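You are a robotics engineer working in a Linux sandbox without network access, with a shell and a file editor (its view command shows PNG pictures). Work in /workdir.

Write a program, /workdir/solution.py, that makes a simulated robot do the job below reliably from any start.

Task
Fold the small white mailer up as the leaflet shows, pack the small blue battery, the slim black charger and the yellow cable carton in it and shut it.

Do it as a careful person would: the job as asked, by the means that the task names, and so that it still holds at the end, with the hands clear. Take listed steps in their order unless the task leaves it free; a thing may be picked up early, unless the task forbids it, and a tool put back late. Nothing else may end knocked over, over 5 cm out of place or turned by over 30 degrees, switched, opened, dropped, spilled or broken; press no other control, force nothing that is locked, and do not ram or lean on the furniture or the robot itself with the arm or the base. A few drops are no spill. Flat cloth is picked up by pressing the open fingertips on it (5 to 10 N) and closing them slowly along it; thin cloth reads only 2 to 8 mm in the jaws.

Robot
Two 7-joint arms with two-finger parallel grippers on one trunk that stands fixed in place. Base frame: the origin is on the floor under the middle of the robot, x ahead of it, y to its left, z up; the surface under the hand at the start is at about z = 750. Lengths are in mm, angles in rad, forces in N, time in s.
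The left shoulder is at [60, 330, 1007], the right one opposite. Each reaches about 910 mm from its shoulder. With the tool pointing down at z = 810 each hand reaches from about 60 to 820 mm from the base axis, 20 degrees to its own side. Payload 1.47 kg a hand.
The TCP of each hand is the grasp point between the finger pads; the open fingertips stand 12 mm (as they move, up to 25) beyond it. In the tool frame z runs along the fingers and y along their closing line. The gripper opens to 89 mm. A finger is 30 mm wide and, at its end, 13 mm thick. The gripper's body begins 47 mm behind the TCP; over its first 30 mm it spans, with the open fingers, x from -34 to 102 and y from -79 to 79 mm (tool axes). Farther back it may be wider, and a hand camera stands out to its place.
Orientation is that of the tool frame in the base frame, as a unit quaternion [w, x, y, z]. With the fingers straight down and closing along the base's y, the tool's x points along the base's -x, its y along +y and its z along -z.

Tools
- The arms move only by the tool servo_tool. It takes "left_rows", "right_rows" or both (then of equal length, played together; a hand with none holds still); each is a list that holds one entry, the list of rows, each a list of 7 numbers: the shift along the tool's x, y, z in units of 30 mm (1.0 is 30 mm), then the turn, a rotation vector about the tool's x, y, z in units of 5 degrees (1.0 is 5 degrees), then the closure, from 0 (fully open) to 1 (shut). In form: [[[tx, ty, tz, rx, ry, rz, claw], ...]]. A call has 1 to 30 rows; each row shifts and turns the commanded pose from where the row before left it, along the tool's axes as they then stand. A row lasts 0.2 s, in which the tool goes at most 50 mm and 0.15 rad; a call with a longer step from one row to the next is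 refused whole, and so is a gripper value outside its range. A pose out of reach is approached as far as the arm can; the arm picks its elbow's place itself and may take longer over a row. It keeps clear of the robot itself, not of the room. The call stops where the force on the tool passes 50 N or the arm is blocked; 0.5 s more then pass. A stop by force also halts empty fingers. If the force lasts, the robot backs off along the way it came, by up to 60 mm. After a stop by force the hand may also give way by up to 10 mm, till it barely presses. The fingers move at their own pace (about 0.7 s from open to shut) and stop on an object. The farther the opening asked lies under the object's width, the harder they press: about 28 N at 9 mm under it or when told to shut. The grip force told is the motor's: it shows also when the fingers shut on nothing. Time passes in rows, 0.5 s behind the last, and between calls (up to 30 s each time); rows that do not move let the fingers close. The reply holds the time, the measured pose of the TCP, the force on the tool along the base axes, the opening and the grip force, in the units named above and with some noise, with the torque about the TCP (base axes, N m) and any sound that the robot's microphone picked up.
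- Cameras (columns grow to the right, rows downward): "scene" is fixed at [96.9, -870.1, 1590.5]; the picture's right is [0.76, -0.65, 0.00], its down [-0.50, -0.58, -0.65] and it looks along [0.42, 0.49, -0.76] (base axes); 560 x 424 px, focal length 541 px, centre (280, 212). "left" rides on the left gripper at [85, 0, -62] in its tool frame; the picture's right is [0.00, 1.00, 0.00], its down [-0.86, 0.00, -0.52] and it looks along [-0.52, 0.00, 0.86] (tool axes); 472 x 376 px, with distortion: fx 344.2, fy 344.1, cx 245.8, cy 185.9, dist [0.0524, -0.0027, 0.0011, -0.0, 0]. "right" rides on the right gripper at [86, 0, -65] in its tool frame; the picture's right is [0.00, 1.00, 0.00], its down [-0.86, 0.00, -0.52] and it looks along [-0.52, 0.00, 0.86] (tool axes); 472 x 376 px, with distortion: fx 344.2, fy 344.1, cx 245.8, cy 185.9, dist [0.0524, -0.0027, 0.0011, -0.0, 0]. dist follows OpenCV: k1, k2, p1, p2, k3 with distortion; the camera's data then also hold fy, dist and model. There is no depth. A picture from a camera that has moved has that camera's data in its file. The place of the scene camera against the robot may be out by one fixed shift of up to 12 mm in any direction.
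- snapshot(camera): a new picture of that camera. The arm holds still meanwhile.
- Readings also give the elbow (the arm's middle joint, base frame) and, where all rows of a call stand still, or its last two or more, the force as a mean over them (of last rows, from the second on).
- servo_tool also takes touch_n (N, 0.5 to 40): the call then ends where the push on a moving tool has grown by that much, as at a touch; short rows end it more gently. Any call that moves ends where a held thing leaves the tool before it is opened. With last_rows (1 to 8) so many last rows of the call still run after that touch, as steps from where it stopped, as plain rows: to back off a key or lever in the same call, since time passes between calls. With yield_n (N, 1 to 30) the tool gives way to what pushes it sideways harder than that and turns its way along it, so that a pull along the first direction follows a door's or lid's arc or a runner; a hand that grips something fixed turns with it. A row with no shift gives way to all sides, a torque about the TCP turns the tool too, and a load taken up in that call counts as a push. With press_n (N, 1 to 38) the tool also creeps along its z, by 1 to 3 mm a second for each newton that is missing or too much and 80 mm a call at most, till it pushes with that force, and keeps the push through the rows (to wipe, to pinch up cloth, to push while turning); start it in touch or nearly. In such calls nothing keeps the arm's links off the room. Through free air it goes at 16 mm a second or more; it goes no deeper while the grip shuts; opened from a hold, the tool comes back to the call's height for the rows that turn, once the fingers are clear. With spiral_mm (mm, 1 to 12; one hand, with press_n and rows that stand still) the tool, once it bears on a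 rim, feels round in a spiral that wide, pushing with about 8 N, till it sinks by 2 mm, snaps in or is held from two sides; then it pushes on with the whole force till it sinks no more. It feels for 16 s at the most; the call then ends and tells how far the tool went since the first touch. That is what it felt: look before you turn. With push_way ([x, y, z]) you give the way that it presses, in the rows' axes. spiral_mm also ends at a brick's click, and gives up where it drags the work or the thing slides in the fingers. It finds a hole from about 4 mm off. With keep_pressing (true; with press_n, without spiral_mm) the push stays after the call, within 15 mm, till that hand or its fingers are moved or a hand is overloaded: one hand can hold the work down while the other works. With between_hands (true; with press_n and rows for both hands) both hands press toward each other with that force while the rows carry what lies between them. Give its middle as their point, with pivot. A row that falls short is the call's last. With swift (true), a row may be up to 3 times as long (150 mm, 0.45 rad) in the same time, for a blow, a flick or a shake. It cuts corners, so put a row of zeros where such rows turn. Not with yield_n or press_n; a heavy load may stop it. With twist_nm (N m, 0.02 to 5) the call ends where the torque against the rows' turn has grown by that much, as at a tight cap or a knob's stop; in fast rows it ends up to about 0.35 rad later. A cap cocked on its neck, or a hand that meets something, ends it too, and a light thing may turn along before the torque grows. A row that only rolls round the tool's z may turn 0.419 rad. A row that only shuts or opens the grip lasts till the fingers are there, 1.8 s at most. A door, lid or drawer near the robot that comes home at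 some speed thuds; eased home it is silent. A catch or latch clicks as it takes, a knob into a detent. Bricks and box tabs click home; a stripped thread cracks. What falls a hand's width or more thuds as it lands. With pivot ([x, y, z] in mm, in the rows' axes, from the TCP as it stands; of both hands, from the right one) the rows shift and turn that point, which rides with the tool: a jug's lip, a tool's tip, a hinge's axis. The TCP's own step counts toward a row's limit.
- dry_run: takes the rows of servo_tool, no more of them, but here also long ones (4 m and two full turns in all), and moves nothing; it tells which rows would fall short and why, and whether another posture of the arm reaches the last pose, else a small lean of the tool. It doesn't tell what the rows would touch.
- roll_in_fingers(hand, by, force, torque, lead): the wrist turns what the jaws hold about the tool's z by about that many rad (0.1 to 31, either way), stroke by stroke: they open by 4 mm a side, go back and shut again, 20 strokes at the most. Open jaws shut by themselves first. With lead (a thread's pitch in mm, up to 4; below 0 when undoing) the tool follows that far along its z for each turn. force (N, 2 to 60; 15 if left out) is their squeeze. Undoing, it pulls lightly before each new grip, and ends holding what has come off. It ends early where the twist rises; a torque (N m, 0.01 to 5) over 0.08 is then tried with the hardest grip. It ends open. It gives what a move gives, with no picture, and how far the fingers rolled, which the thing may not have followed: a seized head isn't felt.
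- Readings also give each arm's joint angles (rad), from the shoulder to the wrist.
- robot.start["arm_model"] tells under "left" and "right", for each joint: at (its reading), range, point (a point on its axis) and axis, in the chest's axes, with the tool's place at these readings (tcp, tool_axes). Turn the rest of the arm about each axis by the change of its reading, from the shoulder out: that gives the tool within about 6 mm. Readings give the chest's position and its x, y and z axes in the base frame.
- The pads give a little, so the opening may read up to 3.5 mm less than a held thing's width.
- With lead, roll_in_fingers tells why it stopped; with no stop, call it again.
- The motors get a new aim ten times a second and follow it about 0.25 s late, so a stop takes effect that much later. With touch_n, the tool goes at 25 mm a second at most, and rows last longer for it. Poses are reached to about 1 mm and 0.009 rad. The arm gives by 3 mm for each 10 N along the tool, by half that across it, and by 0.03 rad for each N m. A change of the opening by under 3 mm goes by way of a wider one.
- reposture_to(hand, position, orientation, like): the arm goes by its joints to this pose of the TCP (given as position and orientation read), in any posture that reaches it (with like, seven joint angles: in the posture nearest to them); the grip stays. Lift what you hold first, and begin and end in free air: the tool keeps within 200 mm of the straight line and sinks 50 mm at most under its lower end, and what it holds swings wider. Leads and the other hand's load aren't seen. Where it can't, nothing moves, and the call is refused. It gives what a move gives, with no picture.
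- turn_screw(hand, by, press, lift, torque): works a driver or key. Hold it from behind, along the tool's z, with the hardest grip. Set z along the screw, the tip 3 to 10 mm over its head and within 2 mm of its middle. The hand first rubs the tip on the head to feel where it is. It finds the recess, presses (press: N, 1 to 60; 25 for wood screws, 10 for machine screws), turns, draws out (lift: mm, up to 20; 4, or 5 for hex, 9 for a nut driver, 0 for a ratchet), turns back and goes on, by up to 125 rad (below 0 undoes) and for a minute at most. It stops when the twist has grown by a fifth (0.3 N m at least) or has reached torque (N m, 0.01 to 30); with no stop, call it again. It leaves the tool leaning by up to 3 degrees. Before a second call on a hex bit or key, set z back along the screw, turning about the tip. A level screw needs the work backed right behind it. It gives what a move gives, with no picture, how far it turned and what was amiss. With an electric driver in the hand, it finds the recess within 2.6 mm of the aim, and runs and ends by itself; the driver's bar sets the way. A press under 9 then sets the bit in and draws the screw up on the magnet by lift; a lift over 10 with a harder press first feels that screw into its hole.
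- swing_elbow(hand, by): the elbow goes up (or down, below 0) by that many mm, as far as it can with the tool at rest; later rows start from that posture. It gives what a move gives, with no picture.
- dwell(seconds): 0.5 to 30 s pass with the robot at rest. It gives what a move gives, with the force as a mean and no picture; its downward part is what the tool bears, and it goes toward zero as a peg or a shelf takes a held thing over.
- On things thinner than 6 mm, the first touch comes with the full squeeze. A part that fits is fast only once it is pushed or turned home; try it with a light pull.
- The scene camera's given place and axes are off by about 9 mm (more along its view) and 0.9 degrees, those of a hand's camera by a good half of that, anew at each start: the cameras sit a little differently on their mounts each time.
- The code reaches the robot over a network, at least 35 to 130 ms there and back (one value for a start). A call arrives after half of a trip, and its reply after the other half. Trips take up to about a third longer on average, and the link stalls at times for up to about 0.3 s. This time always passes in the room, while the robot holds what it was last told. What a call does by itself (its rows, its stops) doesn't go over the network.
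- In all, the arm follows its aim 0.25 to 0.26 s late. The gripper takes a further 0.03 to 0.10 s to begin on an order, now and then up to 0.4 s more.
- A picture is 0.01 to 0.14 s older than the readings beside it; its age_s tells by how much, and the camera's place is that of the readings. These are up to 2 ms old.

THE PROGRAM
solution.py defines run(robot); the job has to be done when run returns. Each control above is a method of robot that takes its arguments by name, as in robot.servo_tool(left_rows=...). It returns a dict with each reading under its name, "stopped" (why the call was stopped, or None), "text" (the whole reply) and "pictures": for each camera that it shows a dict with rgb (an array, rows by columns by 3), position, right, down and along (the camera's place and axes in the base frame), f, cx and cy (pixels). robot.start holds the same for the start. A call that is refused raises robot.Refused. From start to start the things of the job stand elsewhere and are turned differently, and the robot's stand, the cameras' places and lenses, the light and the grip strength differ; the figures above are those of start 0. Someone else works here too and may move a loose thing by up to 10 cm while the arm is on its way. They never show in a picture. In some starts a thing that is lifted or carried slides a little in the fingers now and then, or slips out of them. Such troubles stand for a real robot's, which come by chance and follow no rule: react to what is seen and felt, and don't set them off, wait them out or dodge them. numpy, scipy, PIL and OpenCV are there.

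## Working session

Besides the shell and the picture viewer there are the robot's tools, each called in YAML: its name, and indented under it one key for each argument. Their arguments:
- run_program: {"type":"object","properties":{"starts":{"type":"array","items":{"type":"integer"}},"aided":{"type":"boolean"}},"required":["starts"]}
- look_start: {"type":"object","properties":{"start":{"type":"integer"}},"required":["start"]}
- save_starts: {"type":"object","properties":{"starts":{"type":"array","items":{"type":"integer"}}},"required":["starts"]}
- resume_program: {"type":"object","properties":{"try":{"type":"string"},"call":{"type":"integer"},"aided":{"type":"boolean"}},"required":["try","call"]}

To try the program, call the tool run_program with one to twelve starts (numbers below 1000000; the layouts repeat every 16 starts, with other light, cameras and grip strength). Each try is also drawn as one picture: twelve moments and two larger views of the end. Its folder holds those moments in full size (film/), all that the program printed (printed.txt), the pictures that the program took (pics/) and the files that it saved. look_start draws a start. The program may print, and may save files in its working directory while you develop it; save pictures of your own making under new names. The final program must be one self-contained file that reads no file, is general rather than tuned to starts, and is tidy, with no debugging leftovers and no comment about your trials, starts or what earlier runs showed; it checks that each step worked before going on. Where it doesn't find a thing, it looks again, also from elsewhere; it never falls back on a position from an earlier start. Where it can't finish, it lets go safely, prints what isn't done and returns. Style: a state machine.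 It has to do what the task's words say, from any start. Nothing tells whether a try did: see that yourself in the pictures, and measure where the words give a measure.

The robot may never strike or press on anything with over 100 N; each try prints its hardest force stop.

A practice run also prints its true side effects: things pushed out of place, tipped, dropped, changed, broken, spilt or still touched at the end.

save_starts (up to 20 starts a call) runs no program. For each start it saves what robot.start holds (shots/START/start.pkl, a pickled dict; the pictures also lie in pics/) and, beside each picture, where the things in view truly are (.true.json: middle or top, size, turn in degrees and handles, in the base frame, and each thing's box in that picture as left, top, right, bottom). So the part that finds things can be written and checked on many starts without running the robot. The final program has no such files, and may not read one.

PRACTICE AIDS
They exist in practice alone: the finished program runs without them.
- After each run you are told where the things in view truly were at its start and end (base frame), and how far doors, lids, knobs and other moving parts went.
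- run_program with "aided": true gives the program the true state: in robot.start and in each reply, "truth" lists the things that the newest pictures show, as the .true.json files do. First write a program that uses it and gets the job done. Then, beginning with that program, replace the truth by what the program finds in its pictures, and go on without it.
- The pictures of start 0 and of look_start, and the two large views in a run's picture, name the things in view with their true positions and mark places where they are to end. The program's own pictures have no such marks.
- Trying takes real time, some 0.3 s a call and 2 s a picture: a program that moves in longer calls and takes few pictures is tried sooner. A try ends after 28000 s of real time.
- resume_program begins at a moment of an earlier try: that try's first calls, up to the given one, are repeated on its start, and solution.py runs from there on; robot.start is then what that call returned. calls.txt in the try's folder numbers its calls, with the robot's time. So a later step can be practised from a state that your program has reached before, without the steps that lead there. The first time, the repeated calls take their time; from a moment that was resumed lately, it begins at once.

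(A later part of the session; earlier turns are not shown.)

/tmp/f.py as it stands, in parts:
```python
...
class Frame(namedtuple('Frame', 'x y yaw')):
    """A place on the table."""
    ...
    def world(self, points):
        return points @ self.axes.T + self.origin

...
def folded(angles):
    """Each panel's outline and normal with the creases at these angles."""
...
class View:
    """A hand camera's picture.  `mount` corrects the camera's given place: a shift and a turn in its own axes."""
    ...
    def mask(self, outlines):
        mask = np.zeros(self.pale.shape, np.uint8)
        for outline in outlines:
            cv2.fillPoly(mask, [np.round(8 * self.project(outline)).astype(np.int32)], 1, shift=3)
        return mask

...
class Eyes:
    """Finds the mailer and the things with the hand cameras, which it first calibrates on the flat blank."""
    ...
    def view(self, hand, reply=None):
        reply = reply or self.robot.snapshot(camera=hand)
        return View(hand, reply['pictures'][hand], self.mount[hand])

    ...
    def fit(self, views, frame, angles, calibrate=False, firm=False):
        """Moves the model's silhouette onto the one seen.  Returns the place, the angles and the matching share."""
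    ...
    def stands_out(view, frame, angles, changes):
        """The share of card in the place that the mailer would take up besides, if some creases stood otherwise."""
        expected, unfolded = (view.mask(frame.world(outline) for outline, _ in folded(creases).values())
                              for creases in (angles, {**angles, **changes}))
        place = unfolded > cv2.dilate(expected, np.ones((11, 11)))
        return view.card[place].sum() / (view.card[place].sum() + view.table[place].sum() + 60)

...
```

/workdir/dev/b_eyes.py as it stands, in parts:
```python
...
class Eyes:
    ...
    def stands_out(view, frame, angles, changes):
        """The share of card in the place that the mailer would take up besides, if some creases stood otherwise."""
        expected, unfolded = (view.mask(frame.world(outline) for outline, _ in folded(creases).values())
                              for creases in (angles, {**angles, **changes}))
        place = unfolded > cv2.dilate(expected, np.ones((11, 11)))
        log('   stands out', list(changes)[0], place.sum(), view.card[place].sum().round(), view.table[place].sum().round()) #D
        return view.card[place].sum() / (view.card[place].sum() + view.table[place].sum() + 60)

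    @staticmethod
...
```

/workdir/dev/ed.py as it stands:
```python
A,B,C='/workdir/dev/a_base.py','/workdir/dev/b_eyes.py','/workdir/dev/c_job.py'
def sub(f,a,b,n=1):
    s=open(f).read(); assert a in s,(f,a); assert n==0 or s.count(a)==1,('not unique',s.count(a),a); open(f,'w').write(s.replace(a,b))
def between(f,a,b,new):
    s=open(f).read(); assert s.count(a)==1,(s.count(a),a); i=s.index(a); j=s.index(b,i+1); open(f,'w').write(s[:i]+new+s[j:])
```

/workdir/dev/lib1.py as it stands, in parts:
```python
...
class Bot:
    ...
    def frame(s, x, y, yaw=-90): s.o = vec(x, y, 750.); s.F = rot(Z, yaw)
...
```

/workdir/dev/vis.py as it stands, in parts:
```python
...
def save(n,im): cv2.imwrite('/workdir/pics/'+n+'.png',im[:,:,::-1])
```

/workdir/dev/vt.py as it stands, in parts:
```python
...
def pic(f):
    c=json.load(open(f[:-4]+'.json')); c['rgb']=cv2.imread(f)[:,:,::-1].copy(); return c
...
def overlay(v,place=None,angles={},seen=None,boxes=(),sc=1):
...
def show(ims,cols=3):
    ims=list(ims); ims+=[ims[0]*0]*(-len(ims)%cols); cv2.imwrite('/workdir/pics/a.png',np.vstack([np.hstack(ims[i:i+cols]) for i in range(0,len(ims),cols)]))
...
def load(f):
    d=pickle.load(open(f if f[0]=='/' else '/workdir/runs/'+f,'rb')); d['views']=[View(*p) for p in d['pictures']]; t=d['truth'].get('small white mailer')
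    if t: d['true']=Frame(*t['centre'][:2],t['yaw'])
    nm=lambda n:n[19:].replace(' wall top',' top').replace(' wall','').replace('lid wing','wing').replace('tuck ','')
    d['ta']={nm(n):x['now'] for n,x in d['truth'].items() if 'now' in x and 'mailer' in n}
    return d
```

```bash
cd /workdir; sed -n 150,200p runs/079_start137/log.txt | cut -c1-220; ls runs/079_start137/pics | grep png | tr '\n' ' '; grep -h "stands out" runs/07[6-9]*/log.txt | grep -v TROUBLE | awk '{r=$(NF-1)/($(NF-1)+$NF+60); printf "%s %s %.2f\n",$3,$4,r}' | sort | awk '{a[$1" "$2]=a[$1" "$2]" "$3} END{for(k in a) print k, a[k]}'
```

```text
== pack the battery cpu 50
grasp small blue battery 60 -141
   [266] saw small blue battery 0.93 [641.0, 441.0, 129.0] err 6 5 0
[269] gripped t=552 l(-336 212 9)F(-0 -0 -1)w55.1 lbe=89 low=90 rbe=89 rfe=89 riw=88 row=90 rwt=92 M(2 0 1) y0 t0
   [272] look share 0.82 moved (1.7 -1.6 0.1) at [439.0, 96.0, -88.0] {'front': 86, 'back': 85, 'lid': 0, 'tipped': 0} err (-0.1 -2.1 0.0)
[274] down t=564 l(-1 2 25)F(-0 -0 -1)w54.8 bw=85 fw=85 lbe=89 lfe=89 liw=89 low=90 lwt=90 riw=88 row=90 rwt=92 M(2 0 1) y0 t0
   [277] look share 0.96 moved (1.3 0.1 -0.0) at [441.0, 96.0, -88.0] {'front': 86, 'back': 86, 'lid': 1, 'tipped': 0} err (-0.4 -0.4 -0.1)
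   [277] saw small blue battery 0.95 [434.0, 99.0, 92.0] err 1 0 -2
packed [-3. -7. -0.]
== fold the left wing cpu 54
   [282] look share 0.95 moved (-2.1 1.6 -0.1) at [442.0, 99.0, -88.0] {'front': 86, 'back': 86, 'lid': 1, 'tipped': 0} err (-2.6 1.3 -0.2)
[285] pinched t=592 r(41 -55 30)F(0 -0 0)w2.9 bw=85 fw=85 lfe=89 liw=90 lwt=90 rbe=89 rfe=89 riw=88 row=90 rwt=92 M(3 -0 2) y0 t0
[288] held t=595 l(-183 -37 189)F(0 -0 1) r(40 -54 29)F(0 1 11)w2.9 bw=85 fw=84 lfe=89 liw=90 lwt=90 rbe=89 rfe=89 riw=88 row=90 rwt=92 M(2 0 1) y0 t0
   [289] look share 0.94 moved (0.7 2.6 0.5) at [444.0, 98.0, -88.0] {'front': 85, 'back': 87, 'lid': 1, 'tipped': 0} err (-1.2 2.2 0.3)
[291] round 4.1 t=602 l(-44 53 99)F(-2 -4 -0) r(42 -54 29)F(1 2 10)w3.1 fw=84 lbe=89 liw=90 llw=172 low=90 lwt=89 l=-6 rfe=89 riw=89 row=90 rwt=91 M(6 1 1) y-1 t0
[292] rest t=604 l(-140 16 99)F(-0 0 0) r(42 -54 29)F(1 1 11)w3.1 fw=84 lbe=89 liw=90 llw=90 low=90 lwt=89 rbe=89 rfe=89 riw=89 row=90 rwt=91 M(5 0 1) y-1 t0
[292] wing t=604 l(-140 16 99)F(-0 0 0) r(42 -54 29)F(1 1 11)w3.1 fw=84 lbe=89 liw=90 llw=90 low=90 lwt=89 rbe=89 rfe=89 riw=89 row=90 rwt=91 M(5 0 1) y-1 t0
   stands out left wing 1198 464.0 184.0
TROUBLE the wing still stands out
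[294] trouble t=606 l(-182 -37 191)F(0 0 -1) r(42 -54 29)F(3 0 11)w3.1 bw=84 fw=84 lfe=89 liw=90 low=90 lwt=89 rbe=89 rfe=89 riw=89 row=90 rwt=91 M(5 0 1) y0 t0
[295] released t=608 r(40 -62 99)F(-0 -0 0)w42.1 bw=84 fw=85 lfe=89 lwt=89 rbe=89 rfe=89 riw=89 row=90 rwt=91 M(3 -0 1) y0 t0
== fold the left wing cpu 57
   [306] look share 0.96 moved (1.0 1.3 -0.5) at [443.0, 98.0, -89.0] {'front': 86, 'back': 84, 'lid': -1, 'tipped': 0} err (-2.3 1.4 -0.7)
[309] pinched t=629 r(40 -55 30)F(-0 -1 2)w2.6 bw=84 fw=85 lfe=89 liw=90 low=90 lwt=89 rbe=89 rfe=89 riw=89 row=90 rwt=91 M(3 -1 2) y-0 t0
[312] held t=631 l(-183 -38 189)F(0 -0 -0) r(41 -54 30)F(-3 1 8)w2.6 bw=84 fw=85 lfe=89 liw=90 low=90 lwt=89 rbe=89 rfe=89 riw=89 row=90 rwt=91 M(3 0 2) y-0 t0
   [313] look share 0.98 moved (2.1 3.2 -0.1) at [445.0, 96.0, -89.0] {'front': 85, 'back': 86, 'lid': 1, 'tipped': 0} err (-1.3 3.1 0.2)
[315] round 3.9 t=639 l(-42 52 99)F(-1 -4 0) r(41 -53 29)F(-2 1 10)w3.4 fw=85 lbe=89 liw=90 llw=172 low=90 lwt=89 l=-6 rfe=89 riw=89 row=90 rwt=91 M(4 2 1) y-1 t0
[316] rest t=641 l(-137 16 100)F(0 -0 0) r(41 -54 29)F(-1 0 11)w3.4 fw=85 lbe=89 liw=90 llw=95 low=90 lwt=89 rbe=89 rfe=89 riw=89 row=90 rwt=90 M(4 1 1) y-0 t0
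[316] wing t=641 l(-137 16 100)F(0 -0 0) r(41 -54 29)F(-1 0 11)w3.4 fw=85 lbe=89 liw=90 llw=95 low=90 lwt=89 rbe=89 rfe=89 riw=89 row=90 rwt=90 M(4 1 1) y-0 t0
   stands out left wing 1179 480.0 179.0
TROUBLE the wing still stands out
[318] trouble t=643 l(-183 -36 191)F(0 -1 -0) r(41 -54 29)F(-0 0 11)w3.4 bw=83 fw=85 lfe=89 liw=90 low=90 lwt=89 rbe=89 rfe=89 riw=89 row=90 rwt=90 M(4 1 1) y-0 t0
[319] released t=645 r(40 -63 98)F(-0 1 0)w42.4 bw=83 fw=85 lfe=89 lwt=89 rbe=89 rfe=89 riw=89 row=90 rwt=90 M(3 0 1) y-0 t0
== fold the left wing cpu 60
   [330] look share 0.96 moved (0.7 1.1 -0.5) at [444.0, 96.0, -89.0] {'front': 86, 'back': 84, 'lid': -1, 'tipped': 0} err (-2.4 0.6 -0.3)
[333] pinched t=666 r(40 -54 30)F(0 -0 1)w2.9 bw=84 fw=85 lfe=89 liw=90 low=90 lwt=89 rbe=89 rfe=89 riw=89 row=90 rwt=90 M(3 0 1) y0 t0
[336] held t=669 l(-182 -38 190)F(-0 0 0) r(40 -54 30)F(-3 2 10)w2.9 bw=84 fw=84 lfe=89 liw=90 low=90 lwt=89 rbe=89 rfe=89 riw=89 row=90 rwt=90 M(4 -0 2) y0 t0
   [337] look share 0.97 moved (2.5 2.7 0.0) at [446.0, 94.0, -89.0] {'front': 85, 'back': 86, 'lid': 1, 'tipped': 0} err (-1.2 2.8 -0.2)
[339] round 3.2 t=677 l(-42 52 100)F(-1 -3 -0) r(40 -54 30)F(-1 1 11)w2.8 fw=84 lbe=89 liw=90 llw=172 low=90 lwt=89 l=-5 rfe=89 riw=89 row=90 rwt=90 M(3 1 1) y-1 t0
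[340] rest t=679 l(-137 16 99)F(-1 0 1) r(40 -54 30)F(2 -0 12)w2.8 fw=84 lbe=89 liw=90 llw=98 low=90 lwt=89 rbe=89 rfe=89 riw=89 row=90 rwt=90 M(3 1 1) y-1 t0
[340] wing t=679 l(-137 16 99)F(-1 0 1) r(40 -54 30)F(2 -0 12)w2.8 fw=84 lbe=89 liw=90 llw=98 low=90 lwt=89 rbe=89 rfe=89 riw=89 row=90 rwt=90 M(3 1 1) y-1 t0
   stands out left wing 1280 523.0 188.0
TROUBLE the wing still stands out
[342] trouble t=680 l(-183 -38 190)F(0 -1 0) r(40 -54 30)F(-1 1 12)w2.8 bw=83 fw=84 lfe=89 liw=90 low=90 lwt=89 rbe=89 rfe=89 riw=89 row=90 rwt=90 M(3 1 1) y-1 t0
[343] released t=683 r(39 -61 99)F(-1 -0 -1)w42.0 bw=83 fw=84 llw=98 lwt=89 rbe=89 rfe=89 riw=89 row=90 rwt=90 M(4 1 1) y0 t0
== fold the left wing cpu 63
   [354] look share 0.96 moved (0.9 2.0 -0.5) at [445.0, 95.0, -90.0] {'front': 86, 'back': 84, 'lid': 0, 'tipped': 0} err (-2.9 1.2 -0.8)
[357] pinched t=704 r(41 -54 30)F(-1 -1 2)w2.8 bw=83 fw=85 lfe=89 liw=90 low=90 lwt=89 rbe=89 rfe=89 riw=89 row=90 rwt=90 M(4 1 1) y-0 t0
[360] held t=707 l(-183 -37 191)F(0 0 1) r(41 -54 30)F(1 -0 15)w2.8 bw=84 fw=85 lfe=89 liw=90 low=90 lwt=89 rbe=89 rfe=89 riw=89 row=90 rwt=90 M(4 -0 2) y-0 t0
   [361] look share 0.93 moved (2.7 2.5 0.1) at [448.0, 92.0, -90.0] {'front': 85, 'back': 86, 'lid': 1, 'tipped': 0} err (-1.4 2.9 0.3)
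[363] round 3.5 t=715 l(-42 52 99)F(-1 -4 -1) r(40 -54 29)F(0 1 13)w3.3 fw=84 lbe=89 liw=90 llw=172 low=90 lwt=89 l=-6 rfe=89 riw=89 row=90 rwt=90 M(3 1 1) y-1 t0
000_left.png 000_right.png 000_scene.png 004_left.png 005_right.png 010_left.png 011_right.png 017_right.png 024_right.png 052_right.png 087_left.png 093_left.png 117_left.png 125_right.png 147_right.png 154_left.png 170_left.png 209_left.png 216_right.png 251_left.png 252_right.png 256_right.png 267_right.png 274_right.png 280_right.png 283_right.png 293_right.png 299_right.png 305_right.png 308_left.png 314_left.png 320_left.png 325_right.png 332_left.png 338_left.png 350_right.png 357_left.png 363_left.png 375_right.png 383_left.png 388_left.png 400_right.png 408_left.png 413_left.png 425_right.png 433_left.png 438_left.png 450_right.png 458_left.png 463_left.png 475_right.png 482_left.png 488_left.png 500_right.png 507_left.png 512_left.png lid 612  0.01
lid 572  0.22
right wing  0.00 0.02 0.02 0.02 0.02 0.02 0.04 0.04 0.05 0.05 0.06 0.06 0.06 0.07 0.08 0.10 0.10 0.11 0.11 0.12 0.14 0.21
lid 583  0.18
lid 574  0.00
lid 670  0.00
lid 625  0.00
lid 584  0.31
lid 566  0.13
lid 680  0.00
lid 671  0.00
lid 627  0.24 0.27
lid 586  0.00
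right outer  0.17
lid 714  0.36
lid 691  0.00
left wing  0.00 0.00 0.00 0.00 0.00 0.01 0.01 0.01 0.02 0.02 0.03 0.03 0.04 0.04 0.05 0.06 0.13 0.14 0.15 0.22 0.37 0.44 0.52 0.52 0.58 0.60 0.66 0.67 0.68 0.70
lid 674  0.00
lid 597  0.07
lid 693  0.13
lid 694  0.00
lid 649  0.29
lid 659  0.00
lid 696  0.35
```

```bash
cd /workdir; sed -n 1,295p dev/b_eyes.py
```

```text
# ---------------------------------------------------------------- the mailer and the things

CARD = 2.8
CREASE = 51.6      # of the front and the back wall, from the middle of the floor
WALL = 62.7
LID = 99.6
RIM = 66.          # height of the folded side walls
SIDE_WALL = 84.8   # their middle

Panel = namedtuple('Panel', 'parent hinge axis outline')


def mailer_panels():
    """The panels as they lie in the flat blank, parents first."""
    def symmetric(half):
        return half + [(-x, y) for x, y in reversed(half)]

    panels = {
        'floor': Panel(None, (0, 0), X, symmetric([(88.2, -CREASE), (88.2, CREASE)])),
        'front': Panel('floor', (0, -CREASE), -X,
                       symmetric([(84.7, -CREASE), (84.7, -114.4), (10.5, -114.4), (7.4, -107), (0.5, -104)])),
        'back': Panel('floor', (0, CREASE), X, symmetric([(84.7, CREASE), (84.7, 114.4)])),
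        'lid': Panel('back', (0, 114.4), X, symmetric([(77.3, 114.4), (77.3, 214)])),
        'flap': Panel('lid', (0, 214), X, symmetric([(72, 214), (72, 250), (69, 260), (62, 266.5), (52, 269)]))}
    ear = [(84.7, 54.3), (130, 54.3), (132.5, 57), (132.5, 95.5), (107.5, 110.3), (84.7, 111.3)]
    wing = [(77.3, 116.5), (88, 118), (100, 124), (112, 134), (122, 146), (130.5, 159), (130.5, 186.5), (77.3, 205)]
    for hand, side in SIDE.items():
        for name, parent, outline in (
                ('outer', 'floor', [(88.2, -52), (151.3, -52), (151.3, 52), (88.2, 52)]),
                ('top', hand + ' outer', [(151.3, -48.5), (158.1, -48.5), (158.1, 48.5), (151.3, 48.5)]),
                ('inner', hand + ' top', [(158.1, -48.2), (217.7, -45.3), (217.7, 45.3), (158.1, 48.2)]),
                ('front ear', 'front', [(x, -y) for x, y in ear]),
                ('back ear', 'back', ear),
                ('wing', 'lid', wing)):
            panels[f'{hand} {name}'] = Panel(parent, (side * outline[0][0], 0), -side * Y,
                                             [(side * x, y) for x, y in outline])
    return panels


PANELS = mailer_panels()


def folded(angles):
    """Each panel's outline and normal with the creases at these angles."""
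    tipped = rot(-X, angles.get('tipped', 0.))   # the lid's weight can tip the floor up about its back crease
    placed, faces = {None: (tipped, CREASE * (Y - tipped @ Y))}, {}
    for name, panel in PANELS.items():
        R, shift = placed[panel.parent]
        turn, hinge = rot(panel.axis, angles.get(name, 0.)), vec(*panel.hinge, CARD / 2)
        R, shift = placed[name] = R @ turn, R @ (hinge - turn @ hinge) + shift
        faces[name] = np.array([vec(*point, CARD / 2) for point in panel.outline]) @ R.T + shift, R[:, 2]
    return faces


Thing = namedtuple('Thing', 'name colour width length height label')   # label: the width of the print on its top
BATTERY = Thing('small blue battery', 'blue', 55., 71., 19., 42.)
CHARGER = Thing('slim black charger', 'black', 36., 56., 16., 10.)
CARTON = Thing('yellow cable carton', 'yellow', 40., 75., 16., 12.)


# ---------------------------------------------------------------- sight

def paleness(colours):
    """About 1 for card, and 0.5 for the table."""
    return colours[..., 2] / colours[..., 1]


class View:
    """A hand camera's picture.  `mount` corrects the camera's given place: a shift and a turn in its own axes."""

    def __init__(self, hand, picture, mount):
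        self.hand, self.picture, self.mount = hand, picture, mount
        self.axes = np.array([picture['right'], picture['down'], picture['along']], float).T
        self.rgb = cv2.GaussianBlur(np.asarray(picture['rgb'], np.float32), (0, 0), 0.7) + 2
        red, green, _ = cv2.split(self.rgb)
        self.pale = paleness(self.rgb)
        wood = (self.pale < 0.62) & (green > 30)
        self.level = float(np.median(green[wood])) if wood.sum() > 2000 else 0.6 * float(np.median(green))
        lit = ramp(green / self.level, 0.45, 0.65)
        self.card = ramp(self.pale, 0.66, 0.78) * ramp(self.pale, 1.35, 1.2) * lit
        self.table = ramp(self.pale, 0.72, 0.6) * ramp(green / self.level, 0.3, 0.45) * ramp(red / green, 0.95, 1.05)

    def is_table(self, colours):
        return (paleness(colours) < 0.68) & (colours[..., 0] > colours[..., 1]) & (colours[..., 1] > 0.2 * self.level)

    @property
    def eye(self):
        return vec(*self.picture['position']) + self.axes @ self.mount[:3]

    def project(self, points):
        picture = self.picture
        seen = (points - self.eye) @ (self.axes @ expm(self.mount[3:] / 400))
        depth = np.maximum(seen[..., 2], 1.)
        x, y = np.clip(seen[..., 0] / depth, -3, 3), np.clip(seen[..., 1] / depth, -3, 3)
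        k1, k2, p1, p2, k3 = picture.get('dist', (0, 0, 0, 0, 0))
        r2 = x * x + y * y
        near = np.minimum(r2, 1.)
        gain = 1 + near * (k1 + near * (k2 + near * k3))
        x, y = x * gain + 2 * p1 * x * y + p2 * (r2 + 2 * x * x), y * gain + p1 * (r2 + 2 * y * y) + 2 * p2 * x * y
        return np.stack([picture['cx'] + picture['f'] * x, picture['cy'] + picture.get('fy', picture['f']) * y], -1)

    @staticmethod
    def sample(image, pixels):
        """The image at a two-dimensional array of pixels; 0 outside of it."""
        return cv2.remap(np.asarray(image, np.float32), pixels.astype(np.float32), None, cv2.INTER_LINEAR)

    def plan(self, image, middle, cells, cell, height=0.):
        """The image laid on the table: a square map whose rows run along the base's x."""
        steps = np.arange(-cells, cells + 1) * cell
        x, y = np.meshgrid(middle[0] + steps, middle[1] + steps, indexing='ij')
        return self.sample(image, self.project(np.stack([x, y, np.full_like(x, TABLE + height)], -1)))

    def on_table(self, points):
        """The places on the table that the points hide."""
        eye = self.eye
        return eye + (points - eye) * (eye[2] - TABLE) / np.maximum(eye[2] - points[..., 2:], 20)

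    def mask(self, outlines):
        mask = np.zeros(self.pale.shape, np.uint8)
        for outline in outlines:
            cv2.fillPoly(mask, [np.round(8 * self.project(outline)).astype(np.int32)], 1, shift=3)
        return mask

    def smoothed(self, image, how, place, length):
        """The image without its dark (how: closing) or bright (opening) details under this length at a place."""
        size = 1 + 2 * round(length / 2 * self.picture['f'] / norm(vec(*place[:2], TABLE) - self.eye))
        return cv2.morphologyEx(np.asarray(image, np.float32), how, np.ones((size, size)))

    def colour(self, name, place, packed):
        """How much each pixel looks like one of the things, as it lies on the table or in the mailer."""
        red, green, blue = cv2.split(self.rgb)
        blueness = (blue - red) / self.level
        if name == 'blue':
            return ramp(blueness, 0.2, 0.35)
        if name == 'black':
            shade, grey = green / self.smoothed(green, cv2.MORPH_CLOSE, place, 55), ramp(self.pale, 0.72, 0.9)
            dark = grey * ramp(shade, 0.7, 0.5) if packed else \
                np.maximum(grey * ramp(green / self.level, 1.3, 1.1), ramp(shade, 0.5, 0.35))
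            return dark * ramp(blueness, 0.45, 0.3)
        yellowish = ramp(self.pale, 0.66, 0.56)
        if packed:
            return yellowish
        wood = self.pale < 0.66
        chroma = np.where(wood, green - blue, np.median((green - blue)[wood]) if wood.any() else 1.)
        around = self.smoothed(self.smoothed(chroma, cv2.MORPH_CLOSE, place, 10), cv2.MORPH_OPEN, place, 55)
        return yellowish * ramp(chroma / (around + 1), 1.1, 1.3)


def search(views, images, outlines, middle, span, yaws, cell, ring):
    """Lays a thing's silhouette on the table at all places and yaws, and returns the best score and place.

    `images(view)` gives the evidence for lying inside the silhouette and in a ring around it.
    """
    reach = max(np.abs(outline[:, :2]).max() for outline in outlines)
    half, cells = int((1.5 * reach + 40 + ring) / cell), int(span / cell)
    maps = [[view.plan(image, middle, half + cells, cell) for image in images(view)] for view in views]
    disc = cv2.getStructuringElement(cv2.MORPH_ELLIPSE, (2 * round(ring / cell) + 1,) * 2)
    best = (-math.inf, None)
    for yaw in yaws:
        frame, scores = Frame(*middle[:2], yaw), 0.
        for view, (within, around) in zip(views, maps):
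            inside = np.zeros((2 * half + 1,) * 2, np.uint8)
            for outline in outlines:
                points = (view.on_table(frame.world(outline)) - frame.origin)[:, 1::-1] / cell + half
                cv2.fillPoly(inside, [np.round(8 * points).astype(np.int32)], 1, shift=3)
            for image, shape in ((within, inside), (around, cv2.dilate(inside, disc) - inside)):
                weights = shape.astype(np.float32) / max(1, int(shape.sum()))
                scores = scores + cv2.matchTemplate(image, weights, cv2.TM_CCORR) / (2 * len(views))
        index = np.unravel_index(scores.argmax(), scores.shape)
        if scores[index] > best[0]:
            best = float(scores[index]), Frame(*(vec(*middle[:2]) + (vec(*index) - cells) * cell), yaw)
    return best


class Eyes:
    """Finds the mailer and the things with the hand cameras, which it first calibrates on the flat blank."""

    # The creases whose angles are fitted too, and how far these may be off.
    SHAKY = {'front': 6., 'back': 10., 'lid': 8., 'tipped': 10.}

    def __init__(self, robot):
        self.robot = robot
        self.mount = {hand: np.zeros(6) for hand in HANDS}

    def view(self, hand, reply=None):
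        reply = reply or self.robot.snapshot(camera=hand)
        BOT.note(reply); BOT.calls += 'clock' not in reply #D
        return View(hand, reply['pictures'][hand], self.mount[hand])

    @staticmethod
    def rim(view, frame, faces, spacing=6.):
        """Points along the outermost edges of the panels as the camera sees them, and which way these run."""
        eye, points, along = frame.local(view.eye), [], []
        for outline, normal in faces.values():
            runs = np.roll(outline, -1, 0) - outline
            sight = np.cross(runs, outline - eye)
            faces_out = np.sign((sight * (outline - outline.mean(0))).sum(1) * (sight @ normal))
            for start, run in zip(outline + np.outer(faces_out, normal) * CARD / 2, runs):
                count = max(1, int(norm(run) / spacing + 1e-6))
                points.append(start + (np.arange(count)[:, None] + 0.5) / count * run)
                along.append(np.tile(run / norm(run), (count, 1)))
        return frame.world(np.vstack(points)), np.vstack(along) @ frame.axes.T

    def edges(self, view, frame, faces, reach):
        """Looks across the expected silhouette for the step from card to table.

        Returns which points of the rim found it, their outward normals and the step's pixels, and
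        how many points could have found it.
        """
        points, along = self.rim(view, frame, faces)
        pixels = view.project(points)
        tangent = view.project(points + along) - pixels
        tangent /= np.linalg.norm(tangent, axis=1, keepdims=True) + 1e-9
        normal = tangent[:, ::-1] * (1, -1)
        mask = view.mask(frame.world(outline + way * CARD / 2 * up)
                         for outline, up in faces.values() for way in (-1, 1))
        across = vec(-4, -2.5, 2.5, 4)[:, None]
        covered = view.sample(mask, pixels[:, None] + normal[:, None] * across).reshape(-1, 2, 2).mean(2)
        normal *= np.where(covered[:, :1] > covered[:, 1:], 1, -1)
        size = vec(*mask.shape[::-1])
        chosen = np.flatnonzero((covered.max(1) > 0.9) & (covered.min(1) < 0.1)
                                & (abs(pixels - size / 2) < size / 2 - 6).all(1))
        if not len(chosen):
            return chosen, normal[:0], pixels[:0], 0
        pixels, normal, tangent = pixels[chosen], normal[chosen], tangent[chosen]
        offsets = np.arange(-reach - 5, reach + 5.1, 0.5)
        line = pixels[:, None] + normal[:, None] * offsets[:, None]
        colours = sum(view.sample(view.rgb, line + k * tangent[:, None]) for k in (-2, -1, 0, 1, 2)) / 5 + 0.1
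        bands = cv2.blur(colours, (5, 1))
        inside, outside = bands[:, 4:-16], bands[:, 16:-4]
        step = (paleness(inside) - paleness(outside)) * (paleness(inside) > 0.62) * view.is_table(outside) \
            * (inside[..., 1] > 0.35 * view.level)
        contrast = (inside - outside) / np.linalg.norm(inside - outside + 1e-3, axis=2, keepdims=True)
        slope = ((colours[:, 8:-12] - colours[:, 12:-8]) * contrast).sum(2) \
            * (step > np.maximum(0.13, 0.7 * step.max(1, keepdims=True)))
        peak = np.clip(slope.argmax(1), 1, slope.shape[1] - 2)
        before, at, after = (slope[np.arange(len(peak)), peak + k] for k in (-1, 0, 1))
        found = (at > 0) & (at >= before) & (at >= after)
        offset = offsets[peak + 10] + 0.25 * (after - before) / np.maximum(2 * at - before - after, 1e-6)
        visible = view.is_table(bands[:, [len(offsets) // 2 - 8, len(offsets) // 2 + 8]]).any(1)
        self.expected = chosen[visible] #D
        return chosen[found], normal[found], (pixels + normal * offset[:, None])[found], int((visible | found).sum())

    def fit(self, views, frame, angles, calibrate=False, firm=False):
        """Moves the model's silhouette onto the one seen.  Returns the place, the angles and the matching share."""
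        shaky = [name for name in self.SHAKY if angles.get('back' if name == 'lid' else name)]
        hands = sorted({view.hand for view in views}) if calibrate else []
        values = np.r_[frame, 0., [angles.get(name, 0.) for name in shaky], np.ravel([self.mount[h] for h in hands])]
        prior = np.r_[values[:4 + len(shaky)], np.zeros(6 * len(hands))]
        slack = 0.05 if firm else 0.3 if angles.get('left outer') else 1.   # a folded side steadies the walls
        spread = np.r_[8, 8, 4, 0.4, [slack * self.SHAKY[name] for name in shaky],
                       [3, 3, 9, 2.5, 2.5, 2.5] * len(hands)]

        def model(values):
            for hand, mount in zip(hands, values[4 + len(shaky):].reshape(-1, 6)):
                self.mount[hand][:] = mount
            bent = {**angles, **dict(zip(shaky, values[4:]))}
            return Frame(*values[:3]), folded(bent), bent

        def misses(values, seen):
            place, faces, _ = model(values)
            return np.concatenate([((view.project(self.rim(view, place, faces)[0][chosen]) - pixels) * normal).sum(1)
                                   for view, (chosen, normal, pixels, _) in zip(views, seen)]) + values[3]

        for reach in (20, 12, 7, 4, 3):
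            seen = [self.edges(view, *model(values)[:2], reach) for view in views]
            miss = misses(values, seen)
            if len(miss) < 15:
                return frame, angles, 0.
            slope = np.array([(misses(values + 0.1 * change, seen) - miss) / 0.1 for change in np.eye(len(values))]).T
            update = np.zeros(len(values))
            for scale in (reach, reach / 2, reach / 4, reach / 4):
                weight = 0.5 / (1 + ((miss + slope @ update) / scale) ** 2)
                update = np.linalg.solve(slope.T @ (slope * weight[:, None]) + np.diag(spread ** -2.),
                                         (prior - values) / spread ** 2 - slope.T @ (weight * miss))
            values = values + update
        miss = misses(values, seen)
        self.last = dict(seen=seen, miss=miss, grow=values[3]) #D
        place, _, bent = model(values)
        return place, bent, (abs(miss) < 1.8).sum() / max(40, sum(count for *_, count in seen))

    def find_mailer(self, views, angles, near=None):
        """Like `fit`, after a search around `near` or all over the table."""
        def images(view):
            return view.card - 2 * view.table, view.table - 0.2 * view.card

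        outlines = [outline for outline, _ in folded(angles).values()]
        yaws = near.yaw + np.arange(-48, 49, 4) if near else np.arange(0, 360, 6)
        place = search(views, images, outlines, near or (500, 30), 150 if near else 340, yaws, 8., 24)[1]
        place = search(views, images, outlines, place, 30, place.yaw + np.arange(-6, 7, 2), 3., 15)[1]
        return self.fit(views, place, angles)

    @staticmethod
    def stands_out(view, frame, angles, changes):
```

```bash
cd /workdir; python3 - <<'E'
from PIL import Image
ims=[Image.open(f'runs/079_start137/pics/{n}.png') for n in ('314_left','320_left','338_left','488_left')]
w,h=ims[0].size
s=Image.new('RGB',(2*w,2*h))
for i,im in enumerate(ims): s.paste(im,((i%2)*w,(i//2)*h))
s=s.resize((int(2*w*1.4),int(2*h*1.4)))
s.save('pics/a.png')
E
cat dev/vt.py; grep -n "stands_out" dev/c_job.py; grep -n "FROM_BESIDE" dev/*_*.py | head
```

```text
"""offline vision tests"""
import sys,os,glob,json,time,types; os.makedirs('/tmp/mock',exist_ok=True); os.chdir('/tmp/mock')
exec(open('/workdir/dev/a_base.py').read()+open('/workdir/dev/b_eyes.py').read())
def pic(f):
    c=json.load(open(f[:-4]+'.json')); c['rgb']=cv2.imread(f)[:,:,::-1].copy(); return c
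def truth(i):
    T={}
    for f in glob.glob(f'/workdir/shots/{i%16}/pics/*.true.json'):
        t=json.load(open(f)); T.update({x['name']:x for x in (t if isinstance(t,list) else t['things'])})
    return T
def V(e,f):
    h='left' if 'left' in os.path.basename(f) else 'right'; return View(h,pic(f),e.mount[h])
def overlay(v,place=None,angles={},seen=None,boxes=(),sc=1):
    im=cv2.resize(np.ascontiguousarray(v.picture['rgb'][:,:,::-1]),None,fx=sc,fy=sc,interpolation=cv2.INTER_CUBIC); P=lambda p:np.round(((v.project(p)+.5)*sc-.5)*8).astype('i4')
    if place:
        for o,n in folded(angles).values(): cv2.polylines(im,[P(place.world(o+n*1.4))],True,(0,0,255),1,shift=3)
    for t,pl in boxes:
        cv2.polylines(im,[P(pl.world(np.array([(x*t.width/2,y*t.length/2,t.height) for x,y in((-1,-1),(1,-1),(1,1),(-1,1))])))],True,(255,0,255),1,shift=3)
    if seen:
        for q in seen[2]: cv2.circle(im,tuple(np.round((q+.5)*sc-.5).astype(int)),1,(0,255,0),-1)
    return im
def show(ims,cols=3):
    ims=list(ims); ims+=[ims[0]*0]*(-len(ims)%cols); cv2.imwrite('/workdir/pics/a.png',np.vstack([np.hstack(ims[i:i+cols]) for i in range(0,len(ims),cols)]))
import pickle
def load(f):
    d=pickle.load(open(f if f[0]=='/' else '/workdir/runs/'+f,'rb')); d['views']=[View(*p) for p in d['pictures']]; t=d['truth'].get('small white mailer')
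    if t: d['true']=Frame(*t['centre'][:2],t['yaw'])
    nm=lambda n:n[19:].replace(' wall top',' top').replace(' wall','').replace('lid wing','wing').replace('tuck ','')
    d['ta']={nm(n):x['now'] for n,x in d['truth'].items() if 'now' in x and 'mailer' in n}
    return d
675:        if self.angles.get(creases[0]) and self.eyes.stands_out(view, hands.frame, shut, unfolded) < 0.4:
699:        if self.eyes.stands_out(self.eyes.view(hand), self.hands.frame, angles, {f'{hand} wing': 20.}) > 0.5:
987:        if self.eyes.stands_out(self.eyes.view(LEFT), hands.frame, shut, {'lid': 68.}) > 0.5:
dev/c_job.py:18:FROM_BESIDE = viewing((55, -45, 30), grip(175, 0, 62), 320)
dev/c_job.py:280:        inward, outward = FROM_BESIDE, viewing((50, -20, 20), grip(350, 0, 7), 320)
dev/c_job.py:283:            self.travel({worker: self.by_way_of_side(worker, FROM_BESIDE),
dev/c_job.py:698:        self.travel({hand: [tip_at((150, 0, 170), R), FROM_BESIDE]})
dev/final_v1.py:777:FROM_BESIDE = viewing((55, -45, 30), grip(175, 0, 62), 320)
dev/final_v1.py:1034:        inward, outward = FROM_BESIDE, viewing((50, -20, 20), grip(350, 0, 7), 320)
dev/final_v1.py:1037:            self.travel({worker: self.by_way_of_side(worker, FROM_BESIDE),
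dev/final_v1.py:1412:        self.travel({hand: [tip_at((150, 0, 170), R), FROM_BESIDE]})
```

View /workdir/pics/a.png

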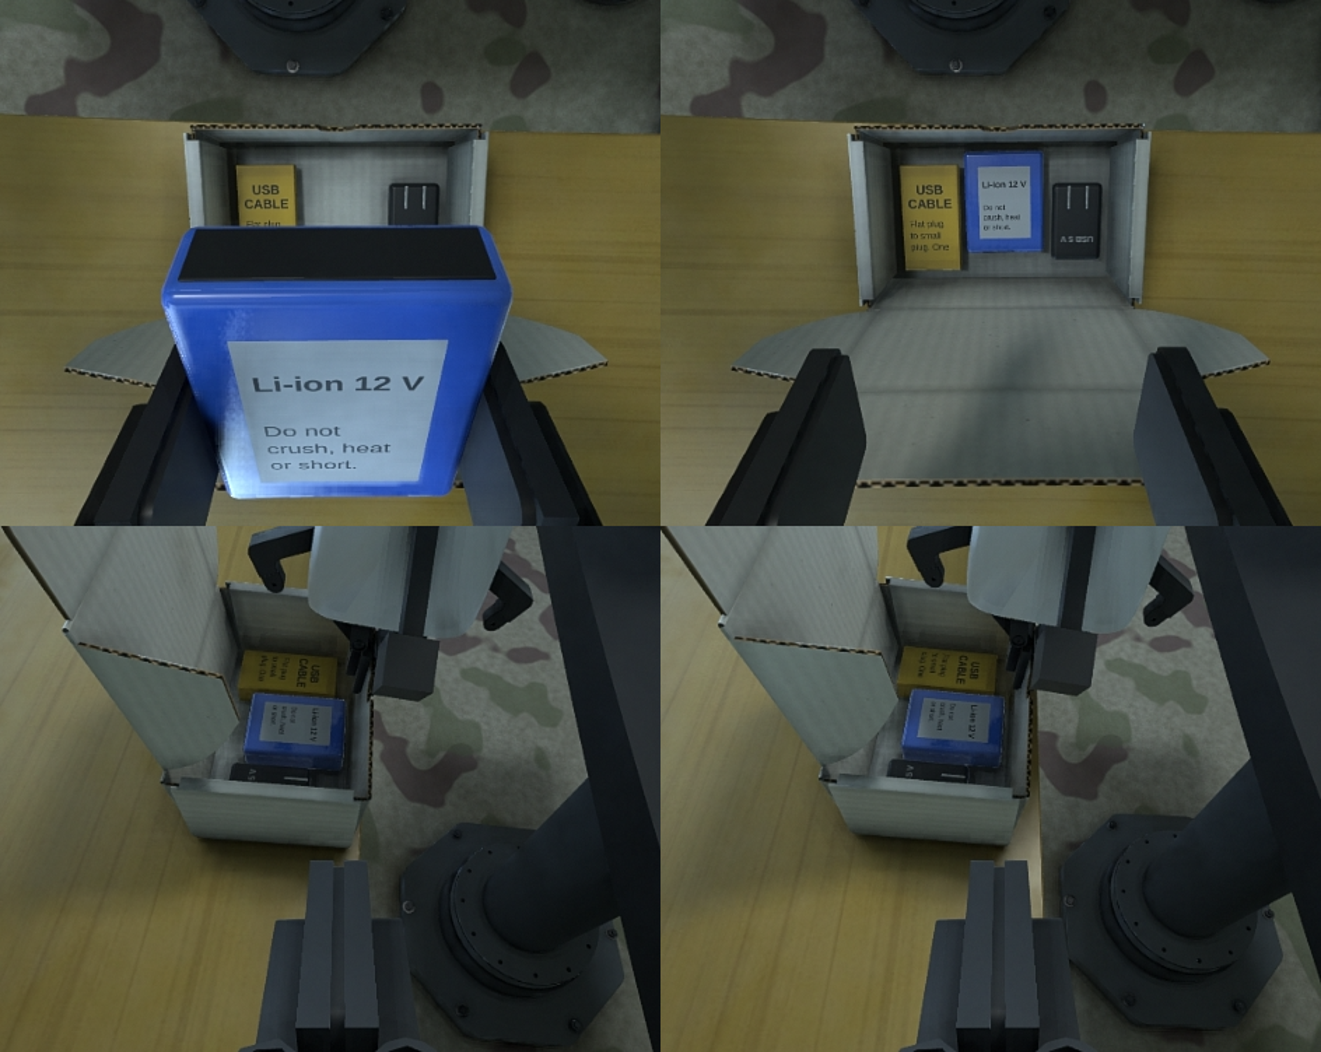

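```bash
cd /workdir; cat > dev/vw.py <<'E'
exec(open('/workdir/dev/vt.py').read())
d=load('079_start137/look_289.pkl'); print(d.keys(), d['frame'] if 'frame' in d else None)
mount=d['pictures'][0][2]
v=View('left',pic('/workdir/runs/079_start137/pics/338_left.png'),mount)
fr=Frame(444,98,-88)
ang=d['angles'] if 'angles' in d else None
print(ang, v.level)
ang={**ang,'front':85,'back':87,'lid':1,'left wing':90}
exp,unf=(v.mask(fr.world(o) for o,_ in folded(c).values()) for c in (ang,{**ang,'left wing':20}))
place=unf>cv2.dilate(exp,np.ones((11,11)))
print(place.sum(), v.card[place].sum(), v.table[place].sum(), np.percentile(v.pale[place],[10,50,90]), v.rgb[place].mean(0))
g=lambda a:cv2.cvtColor((np.clip(a,0,1)*255).astype('u1'),cv2.COLOR_GRAY2BGR)
a=overlay(v,fr,ang); b=overlay(v,fr,{**ang,'left wing':20}); c=g(v.card); c[place,0]=0; t=g((v.pale-0.4)/0.6)
show([cv2.resize(x,None,fx=1.4,fy=1.4) for x in (a,b,c,t)],2)
E
python3 dev/vw.py
```

```text
dict_keys(['pictures', 'truth', 'hands', 'frame', 'angles', 'held', 'views', 'true', 'ta']) (np.float64(441.57329710149816), np.float64(98.8374222687591), np.float64(-88.19431788706576))
{'front': 85.0, 'back': 86.0, 'tipped': 0.0, 'lid': 1.0, 'left back ear': 88.0, 'right back ear': 88.0, 'right front ear': 88.0, 'left front ear': 88.0, 'left outer': 90.0, 'left top': 90.0, 'left inner': 90.0, 'right outer': 90.0, 'right top': 90.0, 'right inner': 90.0} 96.18380737304688
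1028 402.90103 167.3265 [0.67200524 0.70105904 0.75520774] [88.211235 86.26867  61.677402]
```

View /workdir/pics/a.png

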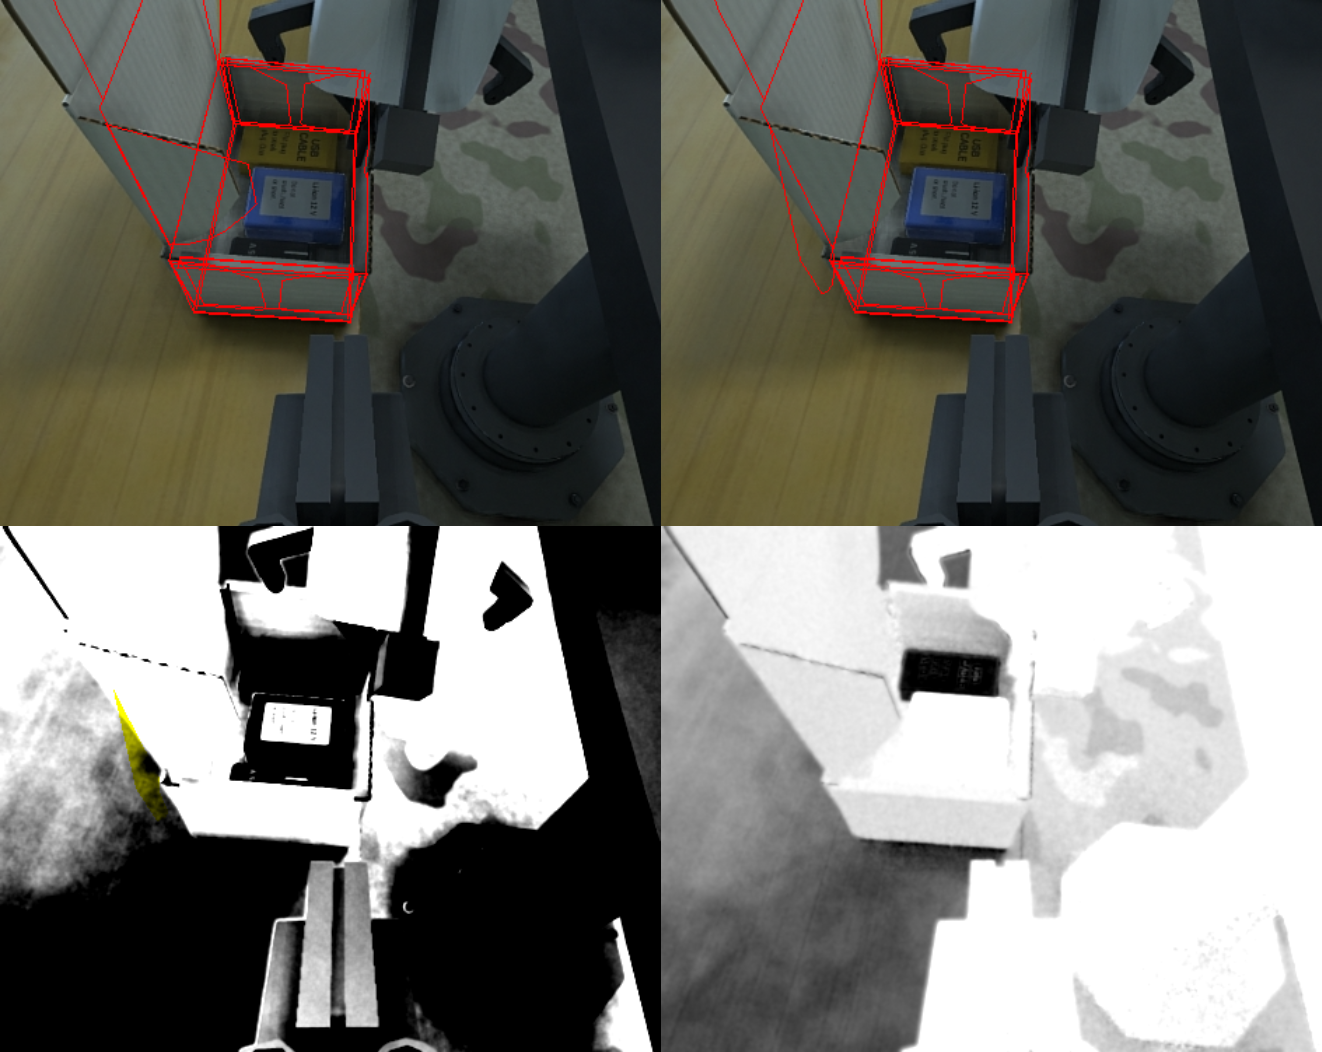

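```bash
cd /workdir; PYTHONPATH=dev python3 - <<'E'
from ed import *
sub(B,'''        log('   stands out', list(changes)[0], place.sum(), view.card[place].sum().round(), view.table[place].sum().round()) #D
        return view.card[place].sum() / (view.card[place].sum() + view.table[place].sum() + 60)
''','''        around = cv2.dilate(np.uint8(place), np.ones((51, 51))) > cv2.dilate(expected | unfolded, np.ones((25, 25)))
        sheen = min(0.74, np.percentile(view.pale[around], 30)) if around.any() else 0.   # pales the table in places
        card = (view.card * (view.pale > sheen + 0.1))[place].sum()
        log('   stands out', list(changes)[0], place.sum(), card.round(), np.maximum(view.card, view.table)[place].sum().round(), round(float(sheen), 2)) #D
        return card / (np.maximum(view.card, view.table)[place].sum() + 60)
''')
E
cat > dev/vw.py <<'E'
exec(open('/workdir/dev/vt.py').read())
import re
log=lambda *a:None
def old(view, frame, angles, changes):
    expected, unfolded = (view.mask(frame.world(outline) for outline, _ in folded(creases).values()) for creases in (angles, {**angles, **changes}))
    place = unfolded > cv2.dilate(expected, np.ones((11, 11)))
    return view.card[place].sum() / (view.card[place].sum() + view.table[place].sum() + 60)
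res=[]
for run in sorted(glob.glob('/workdir/runs/07[069]_start*')):
    L=open(run+'/log.txt').read().split('\n'); last=None; out=[]
    for l in L:
        m=re.match(r'\s+\[(\d+)\] look share.* at \[(.*?)\] (\{.*\})',l)
        if m: last=m
        m=re.match(r'\s+stands out (left|right) wing',l)
        if m and len(out)<3:
            h=m[1]
            try: d=load(f'{run}/look_{int(last[1]):03d}.pkl')
            except Exception as e: continue
            v=[x for x in d['views'] if x.hand==h]
            if not v: continue
            v=v[0]; fr=Frame(*eval(last[2])); fr=Eyes(None).fit([v],Frame(*d['frame']),d['angles'])[0]
            ang={**d['angles'],**eval(last[3]),h+' wing':90.}
            fs=sorted(glob.glob(f'{run}/pics/*_{h}.png')); i=[k for k,f in enumerate(fs) if np.array_equal(cv2.imread(f)[:,:,::-1],v.picture['rgb'])]
            if not i: continue
            w=View(h,pic(fs[i[0]+1]),v.mount); ch={h+' wing':20.}
            out.append((h[0],round(float(old(v,fr,ang,ch)),2),round(float(Eyes.stands_out(v,fr,ang,ch)),2),round(float(old(w,fr,ang,ch)),2),round(float(Eyes.stands_out(w,fr,ang,ch)),2)))
    print(run[-12:],out); res+=out
E
python3 dev/vw.py 2>&1 | tail -40
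```

```text
/070_start48 [('l', 0.88, 0.88, 0.13, 0.07), ('r', 0.89, 0.89, 0.0, 0.0)]
/070_start50 [('l', 0.76, 0.76, 0.11, 0.11), ('r', 0.9, 0.9, 0.0, 0.0)]
/070_start51 [('l', 0.83, 0.83, 0.06, 0.06), ('r', 0.91, 0.91, 0.0, 0.0)]
/070_start52 [('l', 0.86, 0.86, 0.0, 0.0), ('r', 0.87, 0.87, 0.0, 0.0)]
/070_start53 [('l', 0.84, 0.84, 0.11, 0.11), ('r', 0.91, 0.91, 0.0, 0.0)]
/070_start55 [('l', 0.86, 0.86, 0.05, 0.05), ('r', 0.89, 0.89, 0.0, 0.0)]
/070_start58 [('l', 0.86, 0.86, 0.04, 0.04), ('r', 0.85, 0.85, 0.0, 0.0)]
/070_start59 [('l', 0.83, 0.83, 0.2, 0.2), ('r', 0.88, 0.88, 0.0, 0.0)]
/070_start60 [('l', 0.81, 0.81, 0.03, 0.03), ('r', 0.88, 0.88, 0.0, 0.0)]
/070_start61 [('l', 0.82, 0.82, 0.2, 0.2), ('r', 0.92, 0.93, 0.0, 0.0)]
/070_start62 []
/070_start63 [('l', 0.86, 0.86, 0.02, 0.02), ('r', 0.88, 0.88, 0.0, 0.0)]
/076_start65 [('l', 0.84, 0.84, 0.13, 0.13), ('r', 0.91, 0.91, 0.0, 0.0)]
/076_start66 [('l', 0.84, 0.84, 0.08, 0.08), ('r', 0.88, 0.88, 0.0, 0.0)]
/076_start67 [('l', 0.78, 0.78, 0.07, 0.07), ('r', 0.91, 0.91, 0.0, 0.0)]
/076_start68 [('l', 0.86, 0.86, 0.07, 0.07), ('r', 0.89, 0.89, 0.0, 0.0)]
/076_start69 [('l', 0.8, 0.8, 0.1, 0.1), ('r', 0.89, 0.89, 0.0, 0.0)]
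/076_start70 [('l', 0.85, 0.85, 0.02, 0.02), ('r', 0.86, 0.86, 0.0, 0.0)]
/076_start71 []
/076_start72 [('l', 0.84, 0.84, 0.08, 0.08), ('r', 0.89, 0.89, 0.0, 0.0)]
/076_start73 [('l', 0.83, 0.83, 0.02, 0.02), ('r', 0.87, 0.87, 0.0, 0.0)]
/076_start74 [('l', 0.85, 0.85, 0.11, 0.11), ('r', 0.9, 0.9, 0.0, 0.0)]
/076_start75 [('l', 0.85, 0.85, 0.02, 0.02), ('r', 0.89, 0.89, 0.0, 0.0)]
/076_start78 [('l', 0.85, 0.85, 0.2, 0.19), ('r', 0.89, 0.89, 0.0, 0.0)]
079_start105 [('l', 0.87, 0.86, 0.43, 0.13), ('r', 0.9, 0.9, 0.0, 0.0)]
079_start129 [('l', 0.86, 0.86, 0.25, 0.25), ('r', 0.9, 0.9, 0.0, 0.0)]
079_start130 [('l', 0.84, 0.84, 0.12, 0.12), ('r', 0.88, 0.88, 0.0, 0.0)]
079_start133 [('l', 0.85, 0.85, 0.33, 0.32), ('r', 0.89, 0.89, 0.0, 0.0)]
079_start134 [('l', 0.85, 0.85, 0.27, 0.27), ('r', 0.9, 0.9, 0.0, 0.0)]
079_start136 [('l', 0.85, 0.85, 0.15, 0.12), ('r', 0.88, 0.88, 0.0, 0.0)]
079_start137 [('l', 0.91, 0.89, 0.64, 0.13), ('l', 0.8, 0.04, 0.74, 0.05), ('l', 0.75, 0.06, 0.74, 0.06)]
079_start138 [('l', 0.86, 0.86, 0.06, 0.06), ('r', 0.89, 0.89, 0.0, 0.0)]
079_start139 [('l', 0.88, 0.88, 0.05, 0.05), ('r', 0.89, 0.89, 0.0, 0.0)]
079_start141 [('l', 0.86, 0.86, 0.05, 0.05), ('r', 0.87, 0.88, 0.0, 0.0)]
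079_start143 [('l', 0.81, 0.81, 0.05, 0.05), ('r', 0.93, 0.93, 0.0, 0.0)]
/079_start99 [('l', 0.89, 0.88, 0.35, 0.05), ('r', 0.91, 0.91, 0.0, 0.0)]
```

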